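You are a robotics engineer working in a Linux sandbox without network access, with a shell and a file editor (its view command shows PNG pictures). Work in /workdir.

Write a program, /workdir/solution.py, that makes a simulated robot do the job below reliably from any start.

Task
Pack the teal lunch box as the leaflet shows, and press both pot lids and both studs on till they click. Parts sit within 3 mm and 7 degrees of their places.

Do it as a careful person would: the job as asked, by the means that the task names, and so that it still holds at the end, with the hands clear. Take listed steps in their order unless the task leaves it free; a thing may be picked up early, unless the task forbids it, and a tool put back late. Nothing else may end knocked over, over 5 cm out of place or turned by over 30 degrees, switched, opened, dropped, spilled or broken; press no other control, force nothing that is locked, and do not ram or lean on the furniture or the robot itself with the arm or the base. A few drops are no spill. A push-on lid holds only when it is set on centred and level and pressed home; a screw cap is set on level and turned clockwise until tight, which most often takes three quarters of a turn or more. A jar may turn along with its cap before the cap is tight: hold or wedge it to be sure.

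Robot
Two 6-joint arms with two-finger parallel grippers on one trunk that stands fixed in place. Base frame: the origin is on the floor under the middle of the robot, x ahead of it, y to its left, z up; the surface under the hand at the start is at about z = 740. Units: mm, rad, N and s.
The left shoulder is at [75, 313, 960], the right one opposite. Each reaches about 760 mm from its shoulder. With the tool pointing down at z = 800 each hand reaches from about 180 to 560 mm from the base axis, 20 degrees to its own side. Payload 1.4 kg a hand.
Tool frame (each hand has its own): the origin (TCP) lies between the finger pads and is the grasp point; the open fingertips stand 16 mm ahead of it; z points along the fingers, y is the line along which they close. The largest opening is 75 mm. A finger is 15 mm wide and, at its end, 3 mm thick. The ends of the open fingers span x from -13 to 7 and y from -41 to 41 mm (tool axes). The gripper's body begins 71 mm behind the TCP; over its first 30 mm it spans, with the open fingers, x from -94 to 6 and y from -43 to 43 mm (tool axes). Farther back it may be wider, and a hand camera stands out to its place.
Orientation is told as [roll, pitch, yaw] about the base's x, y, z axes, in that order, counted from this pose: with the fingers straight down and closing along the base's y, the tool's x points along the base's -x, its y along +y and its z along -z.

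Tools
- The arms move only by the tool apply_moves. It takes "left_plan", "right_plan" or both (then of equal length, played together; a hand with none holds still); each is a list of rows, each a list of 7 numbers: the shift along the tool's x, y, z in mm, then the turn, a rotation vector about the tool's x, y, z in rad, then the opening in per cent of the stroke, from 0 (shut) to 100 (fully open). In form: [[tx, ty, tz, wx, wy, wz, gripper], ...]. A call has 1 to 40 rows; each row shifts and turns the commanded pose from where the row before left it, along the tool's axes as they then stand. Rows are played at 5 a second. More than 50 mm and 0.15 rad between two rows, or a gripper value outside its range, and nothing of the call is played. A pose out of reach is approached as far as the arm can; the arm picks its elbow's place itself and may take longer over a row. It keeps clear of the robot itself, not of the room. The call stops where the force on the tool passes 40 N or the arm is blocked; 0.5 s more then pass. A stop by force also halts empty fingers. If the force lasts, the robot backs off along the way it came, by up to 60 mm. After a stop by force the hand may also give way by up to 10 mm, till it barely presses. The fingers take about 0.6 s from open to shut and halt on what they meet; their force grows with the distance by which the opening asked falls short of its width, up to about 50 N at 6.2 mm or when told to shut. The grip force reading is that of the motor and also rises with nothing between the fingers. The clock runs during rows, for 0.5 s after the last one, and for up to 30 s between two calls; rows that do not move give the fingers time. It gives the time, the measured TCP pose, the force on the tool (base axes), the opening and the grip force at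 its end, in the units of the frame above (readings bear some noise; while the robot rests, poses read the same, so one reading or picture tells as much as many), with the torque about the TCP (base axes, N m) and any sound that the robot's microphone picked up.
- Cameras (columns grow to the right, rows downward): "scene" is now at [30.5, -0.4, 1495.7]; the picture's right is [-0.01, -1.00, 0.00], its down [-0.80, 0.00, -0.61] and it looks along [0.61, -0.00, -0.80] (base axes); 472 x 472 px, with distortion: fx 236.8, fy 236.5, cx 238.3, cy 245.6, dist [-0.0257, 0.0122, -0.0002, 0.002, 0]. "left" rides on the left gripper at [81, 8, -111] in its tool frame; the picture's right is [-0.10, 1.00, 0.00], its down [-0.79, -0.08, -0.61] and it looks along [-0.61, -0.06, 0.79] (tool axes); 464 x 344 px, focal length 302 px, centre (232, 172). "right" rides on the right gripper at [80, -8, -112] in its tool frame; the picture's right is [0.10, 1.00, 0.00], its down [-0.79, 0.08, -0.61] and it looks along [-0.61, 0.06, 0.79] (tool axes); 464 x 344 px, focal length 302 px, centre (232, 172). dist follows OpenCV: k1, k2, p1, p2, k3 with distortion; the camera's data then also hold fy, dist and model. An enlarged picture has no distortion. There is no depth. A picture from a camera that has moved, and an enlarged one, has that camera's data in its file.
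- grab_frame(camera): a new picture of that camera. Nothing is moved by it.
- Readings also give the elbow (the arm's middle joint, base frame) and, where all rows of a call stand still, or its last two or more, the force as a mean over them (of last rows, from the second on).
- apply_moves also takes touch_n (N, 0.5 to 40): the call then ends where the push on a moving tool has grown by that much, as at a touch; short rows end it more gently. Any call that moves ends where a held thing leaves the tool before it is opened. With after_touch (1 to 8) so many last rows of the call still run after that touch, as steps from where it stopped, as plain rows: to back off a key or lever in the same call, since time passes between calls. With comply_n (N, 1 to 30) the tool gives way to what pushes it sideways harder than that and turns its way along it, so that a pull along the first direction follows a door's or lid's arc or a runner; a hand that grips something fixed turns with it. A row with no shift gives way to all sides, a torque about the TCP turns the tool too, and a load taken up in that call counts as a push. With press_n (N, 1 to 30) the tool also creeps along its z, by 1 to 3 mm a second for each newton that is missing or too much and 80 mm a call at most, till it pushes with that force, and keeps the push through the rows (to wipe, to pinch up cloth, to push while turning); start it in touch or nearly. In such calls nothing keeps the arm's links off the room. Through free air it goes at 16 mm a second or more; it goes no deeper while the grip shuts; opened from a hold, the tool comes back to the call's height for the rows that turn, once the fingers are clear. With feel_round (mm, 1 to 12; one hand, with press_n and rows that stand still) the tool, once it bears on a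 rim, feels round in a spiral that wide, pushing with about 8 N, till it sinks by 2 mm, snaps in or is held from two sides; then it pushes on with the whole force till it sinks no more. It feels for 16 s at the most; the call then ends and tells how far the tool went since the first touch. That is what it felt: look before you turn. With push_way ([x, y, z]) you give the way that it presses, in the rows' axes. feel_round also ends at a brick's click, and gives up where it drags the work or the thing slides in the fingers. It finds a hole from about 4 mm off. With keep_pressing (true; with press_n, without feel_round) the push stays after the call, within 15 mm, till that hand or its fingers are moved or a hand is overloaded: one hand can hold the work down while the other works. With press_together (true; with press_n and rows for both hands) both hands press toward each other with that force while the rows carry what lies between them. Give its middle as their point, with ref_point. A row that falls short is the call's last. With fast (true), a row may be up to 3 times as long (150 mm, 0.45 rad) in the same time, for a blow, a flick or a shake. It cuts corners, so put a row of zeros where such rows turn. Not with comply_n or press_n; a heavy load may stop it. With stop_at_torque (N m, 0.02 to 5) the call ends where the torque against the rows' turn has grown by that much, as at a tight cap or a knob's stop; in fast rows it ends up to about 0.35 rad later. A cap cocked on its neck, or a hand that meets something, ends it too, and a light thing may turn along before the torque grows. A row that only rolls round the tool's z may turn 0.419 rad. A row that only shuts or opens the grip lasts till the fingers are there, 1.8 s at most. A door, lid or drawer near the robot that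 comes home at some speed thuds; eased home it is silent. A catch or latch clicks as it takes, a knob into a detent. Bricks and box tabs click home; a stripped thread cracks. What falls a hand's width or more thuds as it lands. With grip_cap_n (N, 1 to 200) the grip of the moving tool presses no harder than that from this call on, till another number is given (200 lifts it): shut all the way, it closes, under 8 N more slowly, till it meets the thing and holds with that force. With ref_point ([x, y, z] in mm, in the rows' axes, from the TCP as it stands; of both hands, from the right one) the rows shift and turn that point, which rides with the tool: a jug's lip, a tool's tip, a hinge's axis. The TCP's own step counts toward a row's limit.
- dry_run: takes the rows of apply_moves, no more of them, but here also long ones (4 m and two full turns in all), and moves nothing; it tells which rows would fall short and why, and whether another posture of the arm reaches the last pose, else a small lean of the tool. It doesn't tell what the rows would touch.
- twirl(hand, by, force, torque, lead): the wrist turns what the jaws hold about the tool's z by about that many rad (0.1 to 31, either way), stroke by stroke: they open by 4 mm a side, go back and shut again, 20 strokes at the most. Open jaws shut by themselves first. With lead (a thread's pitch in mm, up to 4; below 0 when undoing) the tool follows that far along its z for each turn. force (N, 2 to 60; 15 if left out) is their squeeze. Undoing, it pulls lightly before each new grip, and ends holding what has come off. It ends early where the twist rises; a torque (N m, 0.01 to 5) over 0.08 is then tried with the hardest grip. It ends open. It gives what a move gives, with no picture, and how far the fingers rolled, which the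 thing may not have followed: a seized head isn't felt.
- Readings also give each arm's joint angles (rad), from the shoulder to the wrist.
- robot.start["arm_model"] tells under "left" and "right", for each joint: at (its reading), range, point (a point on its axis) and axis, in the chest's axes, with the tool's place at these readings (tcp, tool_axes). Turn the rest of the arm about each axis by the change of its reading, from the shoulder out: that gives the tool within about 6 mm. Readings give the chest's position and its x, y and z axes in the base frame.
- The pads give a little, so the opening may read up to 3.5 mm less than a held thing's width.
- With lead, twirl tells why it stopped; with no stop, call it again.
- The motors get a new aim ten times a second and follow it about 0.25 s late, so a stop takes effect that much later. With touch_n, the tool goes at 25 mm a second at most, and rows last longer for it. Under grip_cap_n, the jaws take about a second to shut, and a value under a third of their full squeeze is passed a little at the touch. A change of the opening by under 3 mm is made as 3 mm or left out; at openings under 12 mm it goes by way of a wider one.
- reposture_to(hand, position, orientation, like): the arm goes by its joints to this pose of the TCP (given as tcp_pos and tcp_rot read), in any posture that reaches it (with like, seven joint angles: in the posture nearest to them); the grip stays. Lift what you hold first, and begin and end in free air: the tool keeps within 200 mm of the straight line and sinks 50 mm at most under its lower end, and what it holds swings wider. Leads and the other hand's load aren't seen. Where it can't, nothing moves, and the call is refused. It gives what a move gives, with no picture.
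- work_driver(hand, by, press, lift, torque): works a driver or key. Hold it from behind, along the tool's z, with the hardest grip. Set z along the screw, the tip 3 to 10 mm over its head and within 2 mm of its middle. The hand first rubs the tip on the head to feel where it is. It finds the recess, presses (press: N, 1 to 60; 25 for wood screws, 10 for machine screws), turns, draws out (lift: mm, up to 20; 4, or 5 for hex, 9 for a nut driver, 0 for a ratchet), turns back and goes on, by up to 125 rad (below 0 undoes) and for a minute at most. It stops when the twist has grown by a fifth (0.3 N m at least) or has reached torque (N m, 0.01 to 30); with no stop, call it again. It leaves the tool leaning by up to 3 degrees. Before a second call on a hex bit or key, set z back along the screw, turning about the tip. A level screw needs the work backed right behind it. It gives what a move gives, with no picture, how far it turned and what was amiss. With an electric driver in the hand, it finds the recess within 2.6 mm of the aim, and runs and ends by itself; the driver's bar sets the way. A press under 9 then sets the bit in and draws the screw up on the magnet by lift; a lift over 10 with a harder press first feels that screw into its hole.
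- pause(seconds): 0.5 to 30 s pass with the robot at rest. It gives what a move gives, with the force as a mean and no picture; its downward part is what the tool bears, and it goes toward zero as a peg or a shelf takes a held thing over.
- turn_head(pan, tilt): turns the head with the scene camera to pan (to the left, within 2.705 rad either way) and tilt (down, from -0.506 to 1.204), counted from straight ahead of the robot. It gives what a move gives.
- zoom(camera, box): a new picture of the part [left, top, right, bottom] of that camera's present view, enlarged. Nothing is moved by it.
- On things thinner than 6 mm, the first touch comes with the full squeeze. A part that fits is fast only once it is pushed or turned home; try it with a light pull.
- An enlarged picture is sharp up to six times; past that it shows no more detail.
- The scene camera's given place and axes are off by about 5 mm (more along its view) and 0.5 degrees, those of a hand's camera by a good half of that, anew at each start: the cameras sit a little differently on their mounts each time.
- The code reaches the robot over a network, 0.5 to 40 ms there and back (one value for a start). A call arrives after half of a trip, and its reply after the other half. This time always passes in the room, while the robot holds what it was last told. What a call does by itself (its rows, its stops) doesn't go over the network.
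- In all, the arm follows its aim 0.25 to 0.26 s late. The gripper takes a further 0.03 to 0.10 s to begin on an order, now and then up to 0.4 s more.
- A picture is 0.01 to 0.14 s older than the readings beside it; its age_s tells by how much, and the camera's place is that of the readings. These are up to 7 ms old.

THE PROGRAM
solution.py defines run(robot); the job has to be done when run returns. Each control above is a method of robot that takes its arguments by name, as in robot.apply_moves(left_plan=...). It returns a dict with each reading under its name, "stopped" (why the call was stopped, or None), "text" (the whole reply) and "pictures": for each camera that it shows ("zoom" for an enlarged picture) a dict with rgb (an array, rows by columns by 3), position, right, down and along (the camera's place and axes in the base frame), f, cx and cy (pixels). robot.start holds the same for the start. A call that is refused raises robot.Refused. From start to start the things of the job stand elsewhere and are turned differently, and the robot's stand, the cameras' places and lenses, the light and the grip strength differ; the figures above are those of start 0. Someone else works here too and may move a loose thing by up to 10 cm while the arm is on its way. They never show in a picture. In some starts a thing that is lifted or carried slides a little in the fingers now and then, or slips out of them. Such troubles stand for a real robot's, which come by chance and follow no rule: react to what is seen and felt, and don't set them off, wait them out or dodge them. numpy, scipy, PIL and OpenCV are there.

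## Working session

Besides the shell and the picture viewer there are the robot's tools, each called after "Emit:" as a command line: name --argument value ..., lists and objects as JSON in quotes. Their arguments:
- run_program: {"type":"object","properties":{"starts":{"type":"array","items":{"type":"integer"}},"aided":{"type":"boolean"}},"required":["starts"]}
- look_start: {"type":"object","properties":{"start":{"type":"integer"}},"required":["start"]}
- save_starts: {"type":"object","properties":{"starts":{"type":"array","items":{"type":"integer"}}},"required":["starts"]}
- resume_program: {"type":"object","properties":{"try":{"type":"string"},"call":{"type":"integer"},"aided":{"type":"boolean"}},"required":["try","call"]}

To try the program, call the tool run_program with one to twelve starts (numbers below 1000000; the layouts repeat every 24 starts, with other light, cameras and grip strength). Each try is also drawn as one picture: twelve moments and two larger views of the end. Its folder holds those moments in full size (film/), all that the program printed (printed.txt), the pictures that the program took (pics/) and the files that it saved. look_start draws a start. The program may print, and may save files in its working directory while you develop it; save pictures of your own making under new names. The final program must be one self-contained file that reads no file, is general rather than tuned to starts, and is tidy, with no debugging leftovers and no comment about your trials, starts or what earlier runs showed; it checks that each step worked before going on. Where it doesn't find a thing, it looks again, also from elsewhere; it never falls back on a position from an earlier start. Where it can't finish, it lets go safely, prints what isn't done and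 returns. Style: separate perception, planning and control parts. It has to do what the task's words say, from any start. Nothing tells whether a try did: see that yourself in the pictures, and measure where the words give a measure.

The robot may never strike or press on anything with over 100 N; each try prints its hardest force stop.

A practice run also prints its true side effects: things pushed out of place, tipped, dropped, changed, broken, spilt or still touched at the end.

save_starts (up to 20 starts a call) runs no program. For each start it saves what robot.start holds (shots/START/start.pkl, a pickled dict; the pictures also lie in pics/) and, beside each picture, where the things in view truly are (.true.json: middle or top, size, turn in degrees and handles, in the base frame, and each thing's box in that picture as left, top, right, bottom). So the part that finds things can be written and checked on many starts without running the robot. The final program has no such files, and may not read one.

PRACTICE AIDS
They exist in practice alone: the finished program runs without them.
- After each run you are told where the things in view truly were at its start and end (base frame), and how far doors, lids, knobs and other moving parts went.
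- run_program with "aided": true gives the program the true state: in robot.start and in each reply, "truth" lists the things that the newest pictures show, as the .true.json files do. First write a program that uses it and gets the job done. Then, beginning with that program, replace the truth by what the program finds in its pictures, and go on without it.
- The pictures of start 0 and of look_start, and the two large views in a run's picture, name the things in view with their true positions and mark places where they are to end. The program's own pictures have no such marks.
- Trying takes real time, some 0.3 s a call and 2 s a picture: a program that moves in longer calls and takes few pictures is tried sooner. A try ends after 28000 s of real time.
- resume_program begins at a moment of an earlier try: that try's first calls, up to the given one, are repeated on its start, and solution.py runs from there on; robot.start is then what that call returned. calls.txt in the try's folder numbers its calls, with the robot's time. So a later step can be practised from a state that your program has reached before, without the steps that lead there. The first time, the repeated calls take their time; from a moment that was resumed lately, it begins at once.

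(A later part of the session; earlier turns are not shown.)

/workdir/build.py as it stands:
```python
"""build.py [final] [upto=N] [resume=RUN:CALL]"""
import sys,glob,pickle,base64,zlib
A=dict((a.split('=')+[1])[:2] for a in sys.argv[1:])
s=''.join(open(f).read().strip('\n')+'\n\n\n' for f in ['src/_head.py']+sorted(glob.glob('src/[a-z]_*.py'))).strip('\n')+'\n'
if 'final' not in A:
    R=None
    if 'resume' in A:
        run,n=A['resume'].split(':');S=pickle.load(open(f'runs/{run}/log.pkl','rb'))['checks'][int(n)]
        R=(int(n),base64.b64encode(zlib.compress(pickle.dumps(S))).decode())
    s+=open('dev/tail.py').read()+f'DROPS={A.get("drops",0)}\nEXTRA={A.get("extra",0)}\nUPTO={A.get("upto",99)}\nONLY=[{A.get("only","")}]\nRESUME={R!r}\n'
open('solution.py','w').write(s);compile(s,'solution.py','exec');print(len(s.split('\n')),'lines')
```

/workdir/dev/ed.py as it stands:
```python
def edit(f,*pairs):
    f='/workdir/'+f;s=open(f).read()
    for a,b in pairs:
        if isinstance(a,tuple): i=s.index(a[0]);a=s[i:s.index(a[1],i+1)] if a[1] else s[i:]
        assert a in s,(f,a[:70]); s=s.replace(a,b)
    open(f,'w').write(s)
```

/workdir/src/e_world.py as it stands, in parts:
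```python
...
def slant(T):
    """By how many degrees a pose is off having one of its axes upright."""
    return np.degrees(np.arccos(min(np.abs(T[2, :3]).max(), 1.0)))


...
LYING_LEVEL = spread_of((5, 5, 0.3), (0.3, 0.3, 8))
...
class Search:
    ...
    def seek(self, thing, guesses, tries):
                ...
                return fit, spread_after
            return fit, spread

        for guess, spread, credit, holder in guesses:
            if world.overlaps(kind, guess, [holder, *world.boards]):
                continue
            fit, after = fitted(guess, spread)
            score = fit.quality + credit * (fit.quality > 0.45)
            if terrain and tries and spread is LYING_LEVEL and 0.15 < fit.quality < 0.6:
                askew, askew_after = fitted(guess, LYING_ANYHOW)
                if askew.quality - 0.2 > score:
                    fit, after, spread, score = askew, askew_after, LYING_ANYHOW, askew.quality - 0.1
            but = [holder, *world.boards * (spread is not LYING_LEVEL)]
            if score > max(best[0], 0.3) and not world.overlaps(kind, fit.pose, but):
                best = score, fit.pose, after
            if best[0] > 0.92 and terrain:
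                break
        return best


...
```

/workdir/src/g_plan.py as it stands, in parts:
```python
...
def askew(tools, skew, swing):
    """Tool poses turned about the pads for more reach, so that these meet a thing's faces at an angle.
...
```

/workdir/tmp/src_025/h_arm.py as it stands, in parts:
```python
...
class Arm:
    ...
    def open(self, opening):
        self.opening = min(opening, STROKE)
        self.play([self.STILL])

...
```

View /workdir/tmp/a.png

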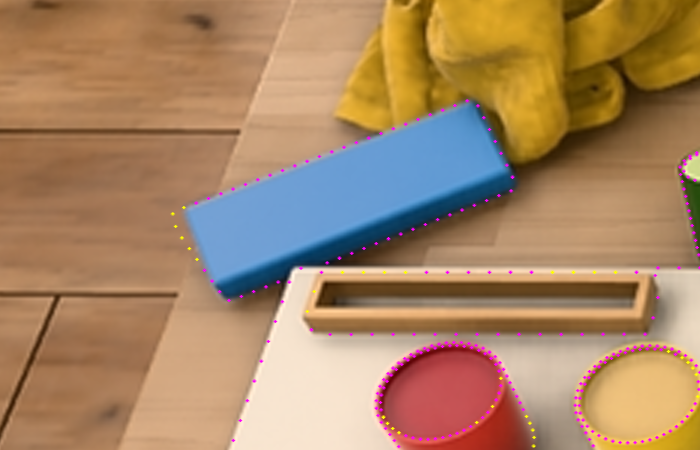

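```bash
cd /workdir; python3 - <<'E'
exec(open('dev/ed.py').read())
edit('src/e_world.py',
("            if terrain and tries and spread is LYING_LEVEL and 0.15 < fit.quality < 0.6:","            if terrain and spread is LYING_LEVEL and (0.15 if tries else 0.45) < fit.quality < 0.7:"),
("askew.quality - 0.1\n","askew.quality - 0.04 - 0.005 * slant(askew.pose)\n"),
)
E
sed -n '/    def seek/,/^def table_tint/p' src/e_world.py
export OMP_NUM_THREADS=1; python3 build.py >/dev/null; cd dev; (python3 sv2.py 026_start{48..55} > ../tmp/o1 2>&1 & python3 sv2.py 026_start{56..59} 025_start33 025_start27 025_start25 025_start32 > ../tmp/o2 2>&1; wait); cat ../tmp/o1 ../tmp/o2
```

```text
    def seek(self, thing, guesses, tries):
        """The best that comes of the guesses, as its score, pose and spread."""
        world, kind, best = self.world, thing.kind, (0.0, np.eye(4), None)
        others, terrain = world.solids(), None if thing in world.fixtures else world.terrain()
        doubt = self.doubt + spread_of((1.5 * tries, 1.5 * tries, 0), 0)

        def fitted(T, spread):
            """The fit from a guess, and its spread. A thing's apparent size tells little of its distance."""
            fit = best_fit(self.view, kind, T, spread + doubt, others, tries)
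            if fit.quality > 0.3:
                spread_after = np.linalg.inv(np.linalg.inv(spread) + 0.05 * fit.information)
                if spread is PERCHED or spread is LYING_ANYHOW:
                    ray = np.r_[0.012 * (fit.pose[:3, 3] - self.view.eye), 0, 0, 0]
                    step = difference(terrain.perches(kind, fit.pose, self.view.eye)[0], fit.pose)
                    fit.pose = nudged(fit.pose, step * (ray @ ray) / (ray @ ray + 9 + 0.1 * step @ step))
                    spread_after += np.outer(ray, ray)
                return fit, spread_after
            return fit, spread

        for guess, spread, credit, holder in guesses:
            if world.overlaps(kind, guess, [holder, *world.boards]):
                continue
            fit, after = fitted(guess, spread)
            score = fit.quality + credit * (fit.quality > 0.45)
            if terrain and spread is LYING_LEVEL and (0.15 if tries else 0.45) < fit.quality < 0.7:
                askew, askew_after = fitted(guess, LYING_ANYHOW)
                if askew.quality - 0.2 > score:
                    fit, after, spread, score = askew, askew_after, LYING_ANYHOW, askew.quality - 0.04 - 0.005 * slant(askew.pose)
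            but = [holder, *world.boards * (spread is not LYING_LEVEL)]
            if score > max(best[0], 0.3) and not world.overlaps(kind, fit.pose, but):
                best = score, fit.pose, after
            if best[0] > 0.92 and terrain:
                break
        return best


def table_tint(rgb):
026_start48 20s 
026_start49 13s 
026_start50 19s 
026_start51 19s 
026_start52 14s 
026_start53 12s 
026_start54 19s 
026_start55 11s 
026_start56 24s stu1:[ 0. -0.  1.] 90/180
026_start57 15s 
026_start58 13s 
026_start59 16s 
025_start33 17s 
025_start27 17s san1:[ 1. -0.  2.] 18/13
025_start25 15s icepac:[6. 2. 0.] 0/0 redpot:[ 5. -0.  0.] 0/0 san0:[4. 4. 0.] 0/0 san1:[3. 3. 0.] 0/0 che:[3. 0. 2.] 90/0 stu1:[-5.  2.  0.] 0/0
025_start32 22s 
```

```bash
cd /workdir; cat src/g_plan.py
```

```text
# ----------------------------------------------------------------------------------------------
# Planning: grasps, stopovers, routes and viewpoints
# ----------------------------------------------------------------------------------------------

OPEN_TO_TAKE, OPEN_TO_RETAKE, OPEN_TO_LEAVE = 8.0, 2.5, 1.0  # the least room for the fingers beyond the thing's width
PASSING, BACK_OFF = 12.0, 100.0  # when a thing changes hands: the same room, and how far a hand draws back


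def finger_points():
    """Points through both fingers: x, y beyond the opening, z, the side, and how far out in the finger (0 to 1)."""
    points = []
    for z in (16, 13, 10, 6, 2, -2, -6, -10, -15, -21, -28, -35, -42, -50):
        x0, x1, y0, y1 = (np.interp(-z, -FINGER[:, 0], column) for column in FINGER.T[1:])
        for x in np.linspace(x0, x1, 2 + int((x1 - x0) / (4.5 if z > -20 else 12))):
            points += [(x, side * (y0 + out * (y1 - y0)), z, side, out) for out in (0, 0.5, 1) for side in (-1, 1)]
    return np.float32(points)


FINGER_POINTS = finger_points()
BODY_POINTS = np.vstack([surface_points(PALM, 22), surface_points(CAMERA, 22), WRIST], dtype=np.float32)


def swept_fingers(widths, openings):
    """For each grip, points through the room that the fingers sweep from the opening to the width."""
    widths, openings = np.float32(widths)[:, None], np.float32(openings)[:, None]
    points = np.tile(FINGER_POINTS[:, :3], (len(widths), 1, 1))
    points[..., 1] += FINGER_POINTS[:, 3] * (widths + FINGER_POINTS[:, 4] * (openings - widths)) / 2
    return points


HAND_POINTS = np.vstack([swept_fingers([0], [STROKE])[0], BODY_POINTS])


def carried(poses, points):
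    """The points in each of the poses."""
    poses = np.float32(poses)
    return points @ poses[:, :3, :3].transpose(0, 2, 1) + poses[:, None, :3, 3]


def crowding(terrain, tools, widths, spare):
    """A cost for tool poses that grows as the hand comes near anything, and is infinite if it touches."""
    swept = swept_fingers(widths, np.minimum(widths + spare, STROKE))
    tight, near, wide = terrain.clearance(carried(tools, swept), (0, 1, 2))
    body, = terrain.clearance(carried(tools, BODY_POINTS))
    cost = 0.12 * np.clip(4 - tight, 0, 5) + 1.2 * (near < -0.3) + 0.4 * (wide < -0.3) + 0.04 * np.clip(20 - body, 0, 20)
    return np.where((tight > -0.3) & (body > 4), cost + 2.0 * (wide < -20) * (spare > OPEN_TO_LEAVE), np.inf)


@dataclass(eq=False)
class Grasps:
    """Ways to hold a kind of thing, as the tool's poses in its axes; its symmetries give the rest."""
    poses: np.ndarray
    widths: np.ndarray
    costs: np.ndarray


def pinch_offsets(half):
    """Where the pads may bear on a face that reaches so far from its middle."""
    if half < 12:
        offsets = [0, max(8.5 - half, half - 5), max(10 - half, half - 5), max(half - 3.5, 0)]
    else:
        offsets = [0, half - 5, half - 10, half - 15] + ([12, 40] if half > 60 else [])
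    return {way * offset for offset in offsets for way in (-1, 1)}


@cache
def grasps_of(kind):
    halves, axes, found = np.array(kind.size) / 2, np.eye(3), []
    tip = np.array([(x, 0, z - PINCH) for z, *xs in FINGER[:5, :3] for x in xs])
    for closing in {2: (0, 1, 2), 4: (0, 2), ROUND: (0,)}[kind.sides]:
        across = [k for k in range(3) if k != closing]
        offsets = [pinch_offsets(halves[k]) if kind.sides != ROUND or k == 2 else {0.0} for k in across]
        for angle in np.radians(np.arange(0, 360, 7.5)) if kind.size[closing] < STROKE - 6 else ():
            along = np.cos(angle) * axes[across[0]] + np.sin(angle) * axes[across[1]]
            R = np.array([np.cross(axes[closing], along), axes[closing], along]).T
            for pinch in np.array(list(itertools.product(*offsets))) @ axes[across]:
                margins = np.maximum(halves - np.abs(pinch), 0)[across]
                bite = (halves - ((pinch + tip @ R.T) * np.sign(pinch)).min(axis=0))[across].min()
                if (pinch * along).max() < 0.01 and bite > 1.3 and (np.count_nonzero(pinch) < 2 or margins.min() > 9
                                                                    or halves.max() > 60):
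                    depth = min(margins.min(), 14) + 16 - PINCH
                    edge_on = kind.size[closing] < 6  # the camera cannot tell how a plate sits that is held by its faces
                    found.append((pose(R, pinch) @ shift(0, 0, -PINCH), kind.size[closing],
                                  0.07 * (21 - depth) + 4.0 * edge_on))
    poses, widths, costs = map(np.array, zip(*found))
    hand = np.concatenate([swept_fingers(widths + 10, widths + 10)[:, ::3], np.tile(BODY_POINTS, (len(widths), 1, 1))], 1)
    points, free = carried(poses, hand), np.ones(len(poses), bool)
    for solid, _ in kind.solids:
        low, high = solid.corners.min(axis=0) - 1, solid.corners.max(axis=0) + 1
        free &= ~((points > low) & (points < high)).all(axis=2).any(axis=1)
    return Grasps(poses[free], widths[free], costs[free])


def held(thing):
    """The one grasp in which a thing is held."""
    return Grasps(inverse(thing.grip)[None], np.array([thing.width]), np.zeros(1))


def askew(tools, skew, swing):
    """Tool poses turned about the pads for more reach, so that these meet a thing's faces at an angle.

    Skew tips the pads, and the thing will tip to meet them; swing turns them about the upright.
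    """
    pads = tools @ shift(0, 0, PINCH) @ spin(EX, skew)
    pads[..., :3, :3] = turn(EZ * np.radians(swing)) @ pads[..., :3, :3]
    return pads @ shift(0, 0, -PINCH)


def tipped(thing, tool, grip):
    """The tool shifted so that a thing in skewed pads can tip over its foot to meet them."""
    pinch = apply(tool, PINCH * EZ)
    foot = np.r_[pinch[:2], apply(thing.pose, thing.kind.corners)[:, 2].min()]
    return shift(*(foot - apply(tool @ grip @ inverse(thing.pose), foot)) * (1, 1, 0)) @ tool


def room_between(width, tools, widths):
    """The room left between a hand at an opening and the other hand, in each of its poses in the first one's axes."""
    tips = carried(tools, swept_fingers(widths, widths + PASSING + 2)[:, ::2])
    body, room = carried(tools, BODY_POINTS), np.full(len(tools), np.inf)
    pieces = [np.vstack(pair) for pair in zip(fingers(width), fingers(width + PASSING))]
    for solid, margin in [(Solid(piece), 0) for piece in pieces] + [(Solid(piece), 12) for piece in (PALM, CAMERA, WRIST)]:
        room = np.min([room, solid.distance(tips).min(axis=1) - margin, solid.distance(body).min(axis=1) - 12], axis=0)
    return room


def strain(mount, tools, middle):
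    """A cost for tool poses that grows with the lean, the weight's lever and nearness to the arm's limits."""
    cost, down = np.full(len(tools), np.inf), np.flatnonzero(tools[:, 2, 2] < -np.cos(np.radians(58)))
    tools = tools[down]
    ease = np.minimum(mount.ease(tools), mount.ease(raised(tools, 70)) + 0.4)
    arm = np.linalg.norm((tools[:, :2, 3] + PINCH * tools[:, :2, 2] - middle[:2]), axis=1)
    lean = np.arccos(np.clip(-tools[:, 2, 2], 0, 1))
    cost[down] = np.where(ease > 0, 1.5 * (1 - np.minimum(ease, 1)) ** 2 + 0.8 * lean ** 2 + 0.025 * arm, np.inf)
    return cost


@dataclass(eq=False)
class Leg:
    """One carry: the hand, its pose in the thing's axes, and whether it goes right to the goal."""
    hand: str
    grasp: np.ndarray
    width: float
    cost: float
    direct: bool = False
    skew: float = 0.0
    swing: float = 0.0
    offer: np.ndarray = None  # the pose of the other tool, if that hands the thing over

    @property
    def spare(self):
        return 0.4 * abs(self.skew) + 0.6 * abs(self.swing)

    def tool(self, T):
        """Where the tool takes the thing in that pose."""
        return askew(T @ self.grasp, self.skew, self.swing)


class Planner:
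    LEG_COST, HANDOVER_COST = 3.0, 8.0
    SLANTS = sorted(itertools.product(range(-24, 25, 4), (0,)), key=np.linalg.norm) + [
        (skew, swing * way) for swing in (20, 28, 34, 40) for skew in (0, 4, -4) for way in (-1, 1)]  # best first
    OFFERS = np.array([pose(R) for R in Rotation.random(3000, random_state=0).as_matrix()])
    COLUMNS = [cylinder(80, (TABLE, 1250), centre=(60, y)) for y in (-300, 300)]  # the arms' bases
    BOUNDS = [block((-60, 166), both(1700), (TABLE, 918)), block((775, 900), both(1700), (TABLE, 1100))]  # robot, wall
    CLEARANCE = 20.0  # under the hand and its load on the way

    def __init__(self, world, mounts):
        self.world, self.mounts = world, mounts

    def terrain(self, but=None, columns=True):
        return self.world.terrain(but, [COUNTER + self.world.middle, *self.BOUNDS, *self.COLUMNS * columns])

    def rate(self, kind, T, terrain, spare, grasps=None, hands=HANDS, slant=(0, 0)):
        """For a thing in a pose: the cost of each grasp, by hand, symmetry and grasp."""
        grasps = grasps or grasps_of(kind)
        tools = askew(((T @ kind.symmetries)[:, None] @ grasps.poses).reshape(-1, 4, 4), *slant)
        costs = np.array([strain(self.mounts[hand], tools, T[:3, 3]) for hand in hands])
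        widths, useful = np.tile(grasps.widths, len(kind.symmetries)), np.flatnonzero(np.isfinite(costs).any(axis=0))
        for part in np.array_split(useful, 1 + len(useful) // 300):
            costs[:, part] += crowding(terrain, tools[part], widths[part], spare)
        return costs.reshape(len(hands), len(kind.symmetries), -1)

    def first_leg(self, thing, goal):
        """The first carry of the cheapest way to the goal, with changes of grip on the table or in the air; or None."""
        roomy = self.first_leg_with(OPEN_TO_TAKE, thing, goal)
        if roomy is not None and roomy.cost < 2 * self.LEG_COST:
            return roomy
        tight = self.first_leg_with(OPEN_TO_RETAKE, thing, goal)
        return roomy if tight is None or (roomy is not None and roomy.cost < tight.cost + self.LEG_COST) else tight

    def first_leg_with(self, spare, thing, goal):
        kind, terrain, grasps = thing.kind, self.terrain(but=thing), grasps_of(thing.kind)
        direct, slants, taking = self.rate(kind, goal, terrain, OPEN_TO_LEAVE).min(axis=1), [], []
        for skew, swing in self.SLANTS:
            size, toll = abs(skew) + abs(swing), 0.15 * abs(skew) + 0.4 * abs(swing)
            if not taking or (np.min(taking, axis=(0, 2)) + direct).min() > 2.0 + 0.1 * size + toll:
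                costs = self.rate(kind, thing.pose, terrain, spare + 0.4 * size, slant=(skew, swing))
                taking.append(costs + grasps.costs * (1 + size / 3) + toll)
                slants.append((skew, swing))
        taking = np.array(taking)
        start = taking.min(axis=(0, 2))
        total = start + direct
        if total.min() > start.min() + self.LEG_COST + 1:
            onward = self.ways_on(kind, terrain, direct)[0]
            total = start + onward
            for hand, grasp in np.array(np.unravel_index(start.argsort(axis=None)[:40], start.shape)).T:
                passed = self.handover(HANDS[hand], kind, grasps.poses[grasp], grasps.widths[grasp], onward,
                                       total.min() - start[hand, grasp] if np.isfinite(start[hand, grasp]) else 0)
                if passed is not None:
                    total[hand, grasp] = start[hand, grasp] + passed.cost
        if not np.isfinite(total.min()):
            return None
        hand, grasp = np.unravel_index(total.argmin(), total.shape)
        slant, symmetry = np.unravel_index(taking[:, hand, :, grasp].argmin(), (len(slants), len(kind.symmetries)))
        return Leg(HANDS[hand], kind.symmetries[symmetry] @ grasps.poses[grasp], grasps.widths[grasp], total.min(),
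                   total.min() >= (start + direct)[hand, grasp], *slants[slant])

    def ways_on(self, kind, terrain, direct):
        """The cost of the rest of the way, with up to two stopovers: for each hand and grasp, and from each stopover."""
        poses, costs = self.stopovers(kind, terrain)
        flat = costs.reshape(len(poses), direct.size)
        taking = flat + np.tile(grasps_of(kind).costs, len(HANDS)) + self.LEG_COST
        onward = direct.ravel()
        for _ in range(2):
            rest = (taking + onward).min(axis=1)
            onward = np.minimum(onward, (flat + rest[:, None]).min(axis=0, initial=np.inf))
        return onward.reshape(direct.shape), rest

    def change_of_grip(self, hand, thing, goal):
        """The best way on for a held thing: a free spot to put it on, and a handover if that is better. Or None."""
        kind, terrain = thing.kind, self.terrain()
        onward, rest = self.ways_on(kind, terrain, self.rate(kind, goal, terrain, OPEN_TO_LEAVE).min(axis=1))
        poses, costs = self.stopovers(kind, terrain, held(thing), [hand])
        costs = costs.ravel() + np.minimum(rest, 100)
        best = costs.min(initial=np.inf)
        return (poses[costs.argmin()] if np.isfinite(best) else None,
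                self.handover(hand, kind, inverse(thing.grip), thing.width, onward, best))

    def handover(self, hand, kind, grasp, width, onward, limit):
        """The best leg that begins with the other hand taking a thing from this one, if it costs less than the limit."""
        taker, grasps, best = 1 - HANDS.index(hand), grasps_of(kind), None
        tools = (inverse(grasp) @ kind.symmetries)[:, None] @ grasps.poses
        costs = np.where(tools[..., 2, 2] < -0.15, self.HANDOVER_COST + grasps.costs + onward[taker], np.inf)
        order = np.array(np.unravel_index(costs.argsort(axis=None), costs.shape))[:, :(costs < limit).sum()]
        for symmetries, picks in np.array_split(order[:, :1200], 8, axis=1) if kind.topples else ():
            if len(picks) and costs[symmetries[0], picks[0]] < limit:
                room = room_between(width, tools[symmetries, picks], grasps.widths[picks])
                rated = np.where(room > 2.5, costs[symmetries, picks] + 0.25 * np.clip(10 - room, 0, 10), np.inf)
                for k in rated.argsort()[:8]:
                    if rated[k] < limit and (offer := self.offer(hand, tools[symmetries[k], picks[k]])) is not None:
                        best, limit = Leg(HANDS[taker], kind.symmetries[symmetries[k]] @ grasps.poses[picks[k]],
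                                          grasps.widths[picks[k]], rated[k], offer=offer), rated[k]
        return best

    def offer(self, hand, other):
        """A pose of a tool in free air for which the other tool can be at that pose from it; or None."""
        giving = shift(400, 0, 970) @ self.OFFERS
        worth = np.full(len(giving), np.inf)
        for name, tools in zip((hand, HANDS[1 - HANDS.index(hand)]), (giving, giving @ other)):
            mount, inward = self.mounts[name], tools[:, 1, 2] * (-1 if name == "left" else 1)
            worth = np.min([worth, mount.ease(tools), mount.ease(tools @ shift(0, 0, -BACK_OFF)), 3 * (inward - 0.4),
                            3 * (0.45 - tools[:, 2, 2])], axis=0)
        return giving[worth.argmax()] if worth.max() > 0.3 else None

    def stopovers(self, kind, terrain, grasps=None, hands=HANDS):
        """Poses on free spots of the table, and the cost of each grasp there by hand."""
        grasps, poses, costs = grasps or grasps_of(kind), [], []
        spots, bare = self.free_spots(terrain, kind.radius), Terrain()
        for rest in kind.rests:
            tools = (rest @ kind.symmetries)[:, None] @ grasps.poses
            symmetry, grasp = np.nonzero(tools[..., 2, 2] < -np.cos(np.radians(58)))
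            tools, rest = tools[symmetry, grasp] @ np.eye(4), kind.standing(rest, TABLE)
            tight = crowding(bare, shift(450, 0, rest[2, 3]) @ tools, grasps.widths[grasp], OPEN_TO_TAKE)
            tools, grasp, tight = (a[np.isfinite(tight)] for a in (tools, grasp, tight))
            upright_round = kind.sides == ROUND and abs(rest[2, 2]) > 0.5
            for spot, yaw in itertools.product(spots, range(0, 1 if upright_round else 360, 30)):
                T = shift(*spot, 0) @ spin(EZ, yaw)
                placed, cost = raised(T @ tools, rest[2, 3]), np.full((len(hands), len(grasps.costs)), np.inf)
                for row, hand in zip(cost, hands):
                    each = strain(self.mounts[hand], placed, T[:3, 3]) + tight + 0.15 / kind.steadiness(rest)
                    useful = np.flatnonzero(np.isfinite(each))
                    blocked = terrain.clearance(carried(placed[useful], BODY_POINTS[::3]))[0] < 12
                    np.minimum.at(row, grasp[useful[~blocked]], each[useful[~blocked]])
                poses.append(T @ rest)
                costs.append(cost)
        return poses, np.float32(costs).reshape(len(poses), len(hands), len(grasps.costs))

    def free_spots(self, terrain, radius):
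        """Up to three places on the bare table, apart from each other, with the most room about them."""
        room = cv2.distanceTransform(np.uint8(terrain.maps[-1] < TABLE + 1), cv2.DIST_L2, 3)
        grid = [np.array([x, y]) for x in range(250, 420, 10) for y in np.arange(-380, 381, 10) + self.world.middle[1]]
        spots = []

        def worth(spot):
            space = room[tuple(np.int32(spot - Terrain.CORNER))] - radius
            return min(space, 50) - 0.04 * abs(spot[1]) - 0.05 * abs(spot[0] - 330) if space > 8 else -np.inf

        for spot in sorted(grid, key=worth, reverse=True):
            if len(spots) < 3 and worth(spot) > -np.inf and all(np.linalg.norm(spot - s) > 110 for s in spots):
                spots.append(spot)
        return spots

    def put_down(self, hand, thing, goal):
        """The goal in that turn among a held thing's symmetries which suits the hand best, or None."""
        costs = self.rate(thing.kind, goal, self.terrain(), OPEN_TO_LEAVE, held(thing), [hand]).ravel()
        return goal @ thing.kind.symmetries[costs.argmin()] if np.isfinite(costs.min()) else None

    def opening(self, tool, width, thing, least):
        """The widest useful opening of the fingers about a thing that keeps them off its neighbours."""
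        openings = np.minimum(width + np.array([22, 18, 14, 11, 8, 6, 4]).clip(least), STROKE)
        swept = carried(np.tile(tool, (len(openings), 1, 1)), swept_fingers(np.full(len(openings), width), openings))
        tight, near = self.terrain(but=thing).clearance(swept, (0, 1))
        free = np.flatnonzero(near > min(tight[-1], 1.0) - 1.0)
        return openings[free[0] if len(free) else -1]

    def route(self, hand, start, goal, load=None):
        """Stretches of poses that lead low but clear from start to above the goal: up, over by the joints, down."""
        mount, terrain = self.mounts[hand], self.terrain(columns=False)
        points = [HAND_POINTS]
        if load is not None:
            points += [np.float32(apply(load.grip, load.kind.skin))]
        points = np.vstack(points)

        def lifts(poses):
            return np.maximum(self.CLEARANCE - terrain.clearance(carried(poses, points))[0], 0)

        first, last = (within_reach(mount, raised(T, lift)) for T, lift in zip((start, goal), lifts([start, goal])))
        a, b, best = mount.joints(first), mount.joints(last), None
        shares = np.linspace(0, 1, 3 + int(np.abs(b - a).max() / 0.03))
        for bulge in (0, 0.3, 0.6, 1.0):
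            inward = bulge * (HOME - (a + b) / 2) * (0, 1, 1, 1, 1, 0)
            poses = np.array([mount.tool(a + (b - a) * s + 4 * s * (1 - s) * inward) for s in shares])
            poses = poses if load is None else kept_level(mount, poses, shares)
            needed = maximum_filter1d(lifts(poses), 5)
            poses[:, 2, 3] += arch(shares, needed)
            worth = min(mount.ease(poses).min(), -0.1) - needed.max() / 1000 - bulge / 20
            if best is None or worth > best[0]:
                best = worth, poses
            if worth > -0.2:
                break
        return [[best[1][0]], list(best[1]), [last]]

    def lookouts(self):
        """Points to look at in order to see the whole table."""
        return [np.array([x, self.world.middle[1] + y, TABLE]) for y in (420, 140, -140, -420) for x in (250, 430, 610)]

    def viewpoint(self, hand, point, distance, roll=0.0):
        """A tool pose, clear of all things, from which the hand's camera looks at a point; or None."""
        mount, poses, costs = self.mounts[hand], [], []
        for yaw, lean, farther in itertools.product(range(-180, 180, 15), range(-45, 46, 15), (1, 1.25, 1.5)):
            T = spin(EZ, yaw) @ spin(EY, -lean) @ pose(DOWN)
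            sight = unit(T[:3, :3] @ (-0.45, 0, 0.89))
            poses.append(pose(T[:3, :3], point - distance * farther * sight - T[:3, :3] @ mount.eye[:3, 3]))
            costs.append(abs(lean) / 50 + 3 * farther)
        poses = np.array(poses)
        clearance, = self.terrain().clearance(carried(poses, HAND_POINTS))
        eyes = carried(poses, mount.eye[None, :3, 3])[:, 0]
        costs = costs + np.abs(mount.kinematics.joints(poses)[:, 5] - roll)
        costs[(mount.ease(poses) < 0.4) | (clearance < 55) | (eyes[:, 0] < min(point[0], 200))] = np.inf
        return poses[costs.argmin()] if np.isfinite(costs.min()) else None


def within_reach(mount, T):
    """T, drawn a little towards the arm's base if it is too far for the arm."""
    inward = unit((mount.kinematics.base - T[:3, 3]) * (1, 1, 0))
    return next((near for step in range(0, 25, 3) if mount.ease(near := shift(*inward * step) @ T) > -0.1), T)


def arch(xs, heights):
    """The lowest line over the heights that never dips."""
    points = np.c_[np.r_[xs, xs[0], xs[-1]], np.r_[heights, -1, -1]]
    top = np.sort([k for k in ConvexHull(points).vertices if k < len(xs)])
    return np.interp(xs, xs[top], heights[top])


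def kept_level(mount, poses, shares):
    """The poses turned so that a load tips no more on the way than it must, if the arm can follow that."""
    level = poses.copy()
    for T, share in zip(level, shares):
        up = unit((1 - share) * poses[0, 2, :3] + share * poses[-1, 2, :3])
        T[:3, :3] = turn_onto(T[:3, :3] @ up, EZ) @ T[:3, :3]
    return level if mount.ease(level).min() > min(mount.ease(poses).min(), 0.1) - 0.1 else poses
```

```bash
cd /workdir; grep -il "hand_over\|handover" runs/02[1-5]*/trace.txt; grep -i -n "hand_over\|handover" runs/02[1-5]*/trace.txt | cut -c1-170 | head -30; sed -n 1,44p dev/tail.py | cut -c1-220; sed -n 68,82p dev/tail.py | cut -c1-200; sed -n 95,170p dev/tail.py | cut -c1-240
```

```text
runs/021_start8/trace.txt
runs/021_start9/trace.txt
runs/025_start25/trace.txt
runs/025_start27/trace.txt
runs/025_start33/trace.txt
runs/021_start8/trace.txt:209:  stopover None HANDOVER w20 cost10.2
runs/021_start9/trace.txt:47:  stopover [310.  25. 748.] HANDOVER w15 cost10.0
runs/025_start25/trace.txt:28:  stopover None HANDOVER w3 cost13.5
runs/025_start25/trace.txt:46:  stopover None HANDOVER w3 cost12.1
runs/025_start27/trace.txt:201:  stopover [270. 127. 764.] HANDOVER w48 cost11.1
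runs/025_start27/trace.txt:213:  stopover [270. 127. 764.] HANDOVER w48 cost11.4
runs/025_start27/trace.txt:225:  stopover [270. 127. 764.] HANDOVER w48 cost11.4
runs/025_start27/trace.txt:243:  stopover [ 280. -283.  764.] HANDOVER w32 cost9.5
runs/025_start33/trace.txt:29:  stopover None HANDOVER w60 cost15.6
runs/025_start33/trace.txt:114:  stopover [310.  24. 747.] HANDOVER w15 cost9.8
runs/025_start33/trace.txt:132:  stopover [310.  24. 747.] HANDOVER w15 cost9.6


# ---- development only ----
import pickle, time, base64, traceback, re, zlib
np.set_printoptions(precision=1, suppress=True, linewidth=200)
TRACE, CALLS, LOOKS, CHECKS = [], [], {}, {}
JOB = None
SLIP, SLIPS = [None], {}
def say(*a): TRACE.append(' '.join(map(str, a)))
def short(t):
    same = [u for u in JOB.world.things if u.kind.name == t.kind.name]
    return ''.join(w[:3] for w in t.kind.name.split()) + (str(same.index(t)) if len(same) > 1 else '')
class Spy:
    def __init__(s, robot, n=0): s.robot, s.n, s.start, s.Refused, s.t, s.truth = robot, n, robot.start, robot.Refused, 0, None
    def __getattr__(s, name):
        def call(**kw):
            r = None
            if name == 'apply_moves' and SLIP[0] is not None:
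                h = 'left' if 'left_plan' in kw else 'right'; arm = JOB.arms[h]; rows = kw[h + '_plan']
                if arm.load is not None and rows[0][6] == 0:
                    if SLIP[0] < len(rows):
                        k = SLIP[0]; SLIP[0] = None; wide = min(100, (arm.load.width + 7) / .75)
                        s.robot.apply_moves(**{h + '_plan': rows[:k] + [x[:6] + [wide] for x in rows[k:k + 3]]})
                        r = s.robot.apply_moves(**{h + '_plan': [[0] * 7] * 2}); r['stopped'] = 'TEST DROP'
                    else: SLIP[0] -= len(rows)
            r = r or getattr(s.robot, name)(**kw); s.n += 1
            d = {k: v for k, v in r.items() if k != 'pictures'}
            d.update(call=name, kw=kw, n=s.n, pictures={c: {k: v for k, v in p.items() if k != 'rgb'} for c, p in r.get('pictures', {}).items()})
            if r.get('pictures'): s.truth = r.get('truth')
            CALLS.append(d); s.t = r.get('time', s.t)
            if name == 'apply_moves':
                h = 'left' if 'left_plan' in kw else 'right'; o = {k: v for k, v in kw.items() if not k.endswith('_plan') and k != 'push_way'}
                extra = [l for l in r['text'].split('\n') if l.strip() and not re.match(r'(time|left|right|chest|head pan|.*stops so far)', l) and l != r['stopped']]
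                if o or extra or r['stopped']: say(f'   #{s.n} {r["time"]}s', o, 'w', r[h + '_gripper_width'], 'g', r[h + '_grasp_force'], 'F', r[h + '_ft_force'], 'STOP ' + r['stopped'] if r['stopped'] else '', ' | '.jo
            return r
        return call
def snapshot(j):
    T = j.world.things
    return pickle.loads(pickle.dumps(dict(things=[{k: v for k, v in vars(t).items() if k != 'kind'} for t in T],
        mounts={h: {k: v for k, v in vars(a.mount).items() if k != 'kinematics'} for h, a in j.arms.items()},
        arms={h: {**{k: v for k, v in vars(a).items() if k not in ('robot', 'mount', 'load')}, 'load': None if a.load is None else T.index(a.load)} for h, a in j.arms.items()},
        over=None if j.eyes.overview is None else (j.eyes.overview.rgb.shape, j.eyes.overview.focal, j.eyes.overview.centre, j.eyes.overview.pose), leeway=list(j.leeway.values()),
        unclear=[T.index(t) for t in j.eyes.unclear], head=vars(j.eyes.head), tints=j.eyes.tints, done={LEAFLET.index(s): T.index(t) for s, t in j.done.items() if t in T},
        start={**{k: v for k, v in j.robot.start.items() if k.endswith(('_tcp_pos', '_tcp_rot', '_width'))}, 'pictures': {c: {k: v for k, v in p.items() if k != 'rgb'} for c, p in j.robot.start['pictures'].items()}})))
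@wrap(Eyes, 'follow_load')
def _(old, e, view, tool, thing, w):
    g = thing.grip; FITS.clear(); r = old(e, view, tool, thing, w); TRACE[-1] += f' held[{r} {"/".join(FITS)} {deg(difference(thing.grip, g))}]'; return r
FITS = []; _best = best_fit
def best_fit(*a): f = _best(*a); FITS.append('%.0f' % (f.quality * 100)); return f
@wrap(Eyes, 'look')
def _(old, e, arm, *a, **k):
    n = e.robot.n + 1; LOOKS[n] = dict(state=snapshot(JOB), hand=arm.hand, k={x: getattr(y, 'hand', y) for x, y in k.items()}); say(f'  look#{n} {arm.hand[0]}'); t = time.process_time(); i = len(TRACE
    r = old(e, arm, *a, **k); LOOKS[n]['after'] = snapshot(JOB)
    if time.process_time() - t > 1: TRACE[i] += ' (%.1fs)' % (time.process_time() - t)
    if arm.load is not None: TRACE[i] += error(arm.load, arm.pose @ arm.load.grip)
    return r
NAMES = {'teal lunch box': 'lunch box', 'ham sandwich': 'sandwich', 'cheese block': 'cheese', 'cucumber chunk': 'cucumber', 'clear lunch box lid': 'clear lid', 'press stud': 'stud'}
BOXTRUE = [None]
def middle(t, T): c = (BOX if t is JOB.world.box else t.kind).corners; return apply(T, (c.min(0) + c.max(0)) / 2)
@wrap(Job, 'review')
def _(old, j):
    say('== review'); r = old(j)
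    for t in j.world.known():
        if t.kind.soft: s = min((s for s in LEAFLET if s.kind is t.kind), key=lambda s: gap(j.goal(s), t.pose)[0]); TRACE[-1] += f' | {short(t)} {(inverse(j.goal(s)) @ t.pose)[:2, 3]}'
    return r
@wrap(Eyes, 'survey')
def _(old, e):
    n = e.robot.n + 1; LOOKS[n] = dict(state=snapshot(JOB), hand='scene'); say(f'  survey#{n}'); t = time.process_time(); r = old(e); LOOKS[n]['after'] = snapshot(JOB)
    say('   lost:', [short(t) for t in e.world.lost()], '%.1fs' % (time.process_time() - t)); return r
@wrap(Search, 'find')
def _(old, w, things):
    lost = [t for t in things if t.pose is None]; old(w, things)
    if 0 < len(lost) < 4: say('   search', [(short(t), None if t.pose is None else t.pose[:3, 3].round()) for t in lost])
@wrap(Job, 'carry')
def _(old, j, seat):
    SLIP[0] = SLIPS.pop(LEAFLET.index(seat), None); CHECKS[j.robot.n] = snapshot(j); say(f'== {LEAFLET.index(seat)} {seat} @{j.robot.n} t={j.robot.t}'); save(); return old(j, seat)
@wrap(Job, 'take')
def _(old, j, arm, thing, leg):
    say(f'  take {short(thing)} {arm.hand} at {thing.pose[:3, 3].round()} w{leg.width:.0f} lean{np.degrees(np.arccos(-(thing.pose @ leg.grasp)[2, 2])):.0f} skew{leg.skew}/{leg.swing} cost{leg.cost:.1f}', '' if leg.direct else 'VIA')
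    return old(j, arm, thing, leg)
@wrap(Job, 'put_in')
def _(old, j, arm, seat, turned):
    thing = arm.load; r = old(j, arm, seat, turned)
    if r and thing.pose is not None: G = thing.kind.likest(j.goal(seat), thing.pose); B = inverse(j.world.box.pose); say('  sits', j.sits(thing, seat), deg(difference(B @ thing.pose, B @ G)))
    return r
@wrap(Job, 'recover')
def _(old, j):
    loads = [a.load for a in j.arms.values() if a.load is not None]; old(j)
    for t in loads:
        true = [(u['centre'], u['tilt']) for u in (j.robot.truth or []) if NAMES.get(u['name'], u['name']) == t.kind.name]
        say('  RECOVERED', short(t), 'held' if t.grip is not None else None if t.pose is None else f'{t.pose[:3, 3].round()} {slant(t.pose):.0f}{error(t, t.pose)}', true if t.pose is None else '')
@wrap(Job, 'scout')
def _(old, j, things):
    if any(t.pose is None for t in things): say('  SCOUT', [short(t) for t in things if t.pose is None])
    return old(j, things)
@wrap(Trouble, '__init__')
def _(old, t, *a): say('  TROUBLE', *a); old(t, *a)
@wrap(Arm, 'settle')
def _(old, a, T, tol, **k):
    n = a.robot.n; r = old(a, T, tol, **k)
    if a.robot.n - n > 2 or a.miss(T) > tol: say(f'   settle x{a.robot.n - n} miss {a.miss(T):.1f}/{tol}')
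    return r
@wrap(Arm, 'press')
def _(old, a, T):
    say('   press'); a.watch = T; r = old(a, T); a.watch = None; TRACE[-1] += f' -> {r}'; return r
@wrap(Arm, 'insert')
def _(old, a, T, *p):
    n = len(CALLS); say('   insert'); a.watch = T; r = old(a, T, *p); a.watch = None; TRACE[-1] += f' -> {r}'; return r
@wrap(Job, 'place')
def _(old, j, a, target):
    say('   place'); i = len(TRACE) - 1; r = old(j, a, target)
    say(f'   -> {r} lag', a.lag(target()).mean(0)); return r
@wrap(Arm, 'lower')
def _(old, a, *p):
    r = old(a, *p); TRACE[-1] += '' if r else ' X'; return r
@wrap(Planner, 'change_of_grip')
def _(old, p, *a):
    r = old(p, *a); say('  stopover', None if r[0] is None else r[0][:3, 3].round(), '' if r[1] is None else f'HANDOVER w{r[1].width:.0f} cost{r[1].cost:.1f}'); return r
@wrap(Arm, 'move')
def _(old, a, *p, **k):
    r = old(a, *p, **k); T = getattr(a, 'watch', None)
    if T is not None:
        P = a.lowest(T).mean(0); d = apply(a.pose, P) - apply(T, P)
        TRACE[-1] += ' %.0f>%.1f(%.1f,%.1f)F%.0f' % (a.height(T) + (a.aim - a.reading)[2, 3], a.height(T), d[0], d[1], r[a.hand + '_ft_force'][2])
    return r
def save():
    open('trace.txt', 'w').write('\n'.join(TRACE) + '\n'); pickle.dump(dict(calls=CALLS, looks=LOOKS, checks=CHECKS), open('log.pkl', 'wb'))
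@wrap(Job, 'prepare')
def _(old, j):
    r = old(j)
    if r and EXTRA == 1:
        arm = j.use('left'); T = shift(680, j.world.box.pose[1, 3] + 25, 905) @ spin(EY, -66) @ pose(DOWN); j.travel(arm, T); arm.move([T]); j.robot.grab_frame(camera='left')
        for v in (20, 70, 120):
            for u in (90, 160, 230, 300): j.robot.zoom(camera='left', box=[u, v, u + 78, v + 58])
    return r
```

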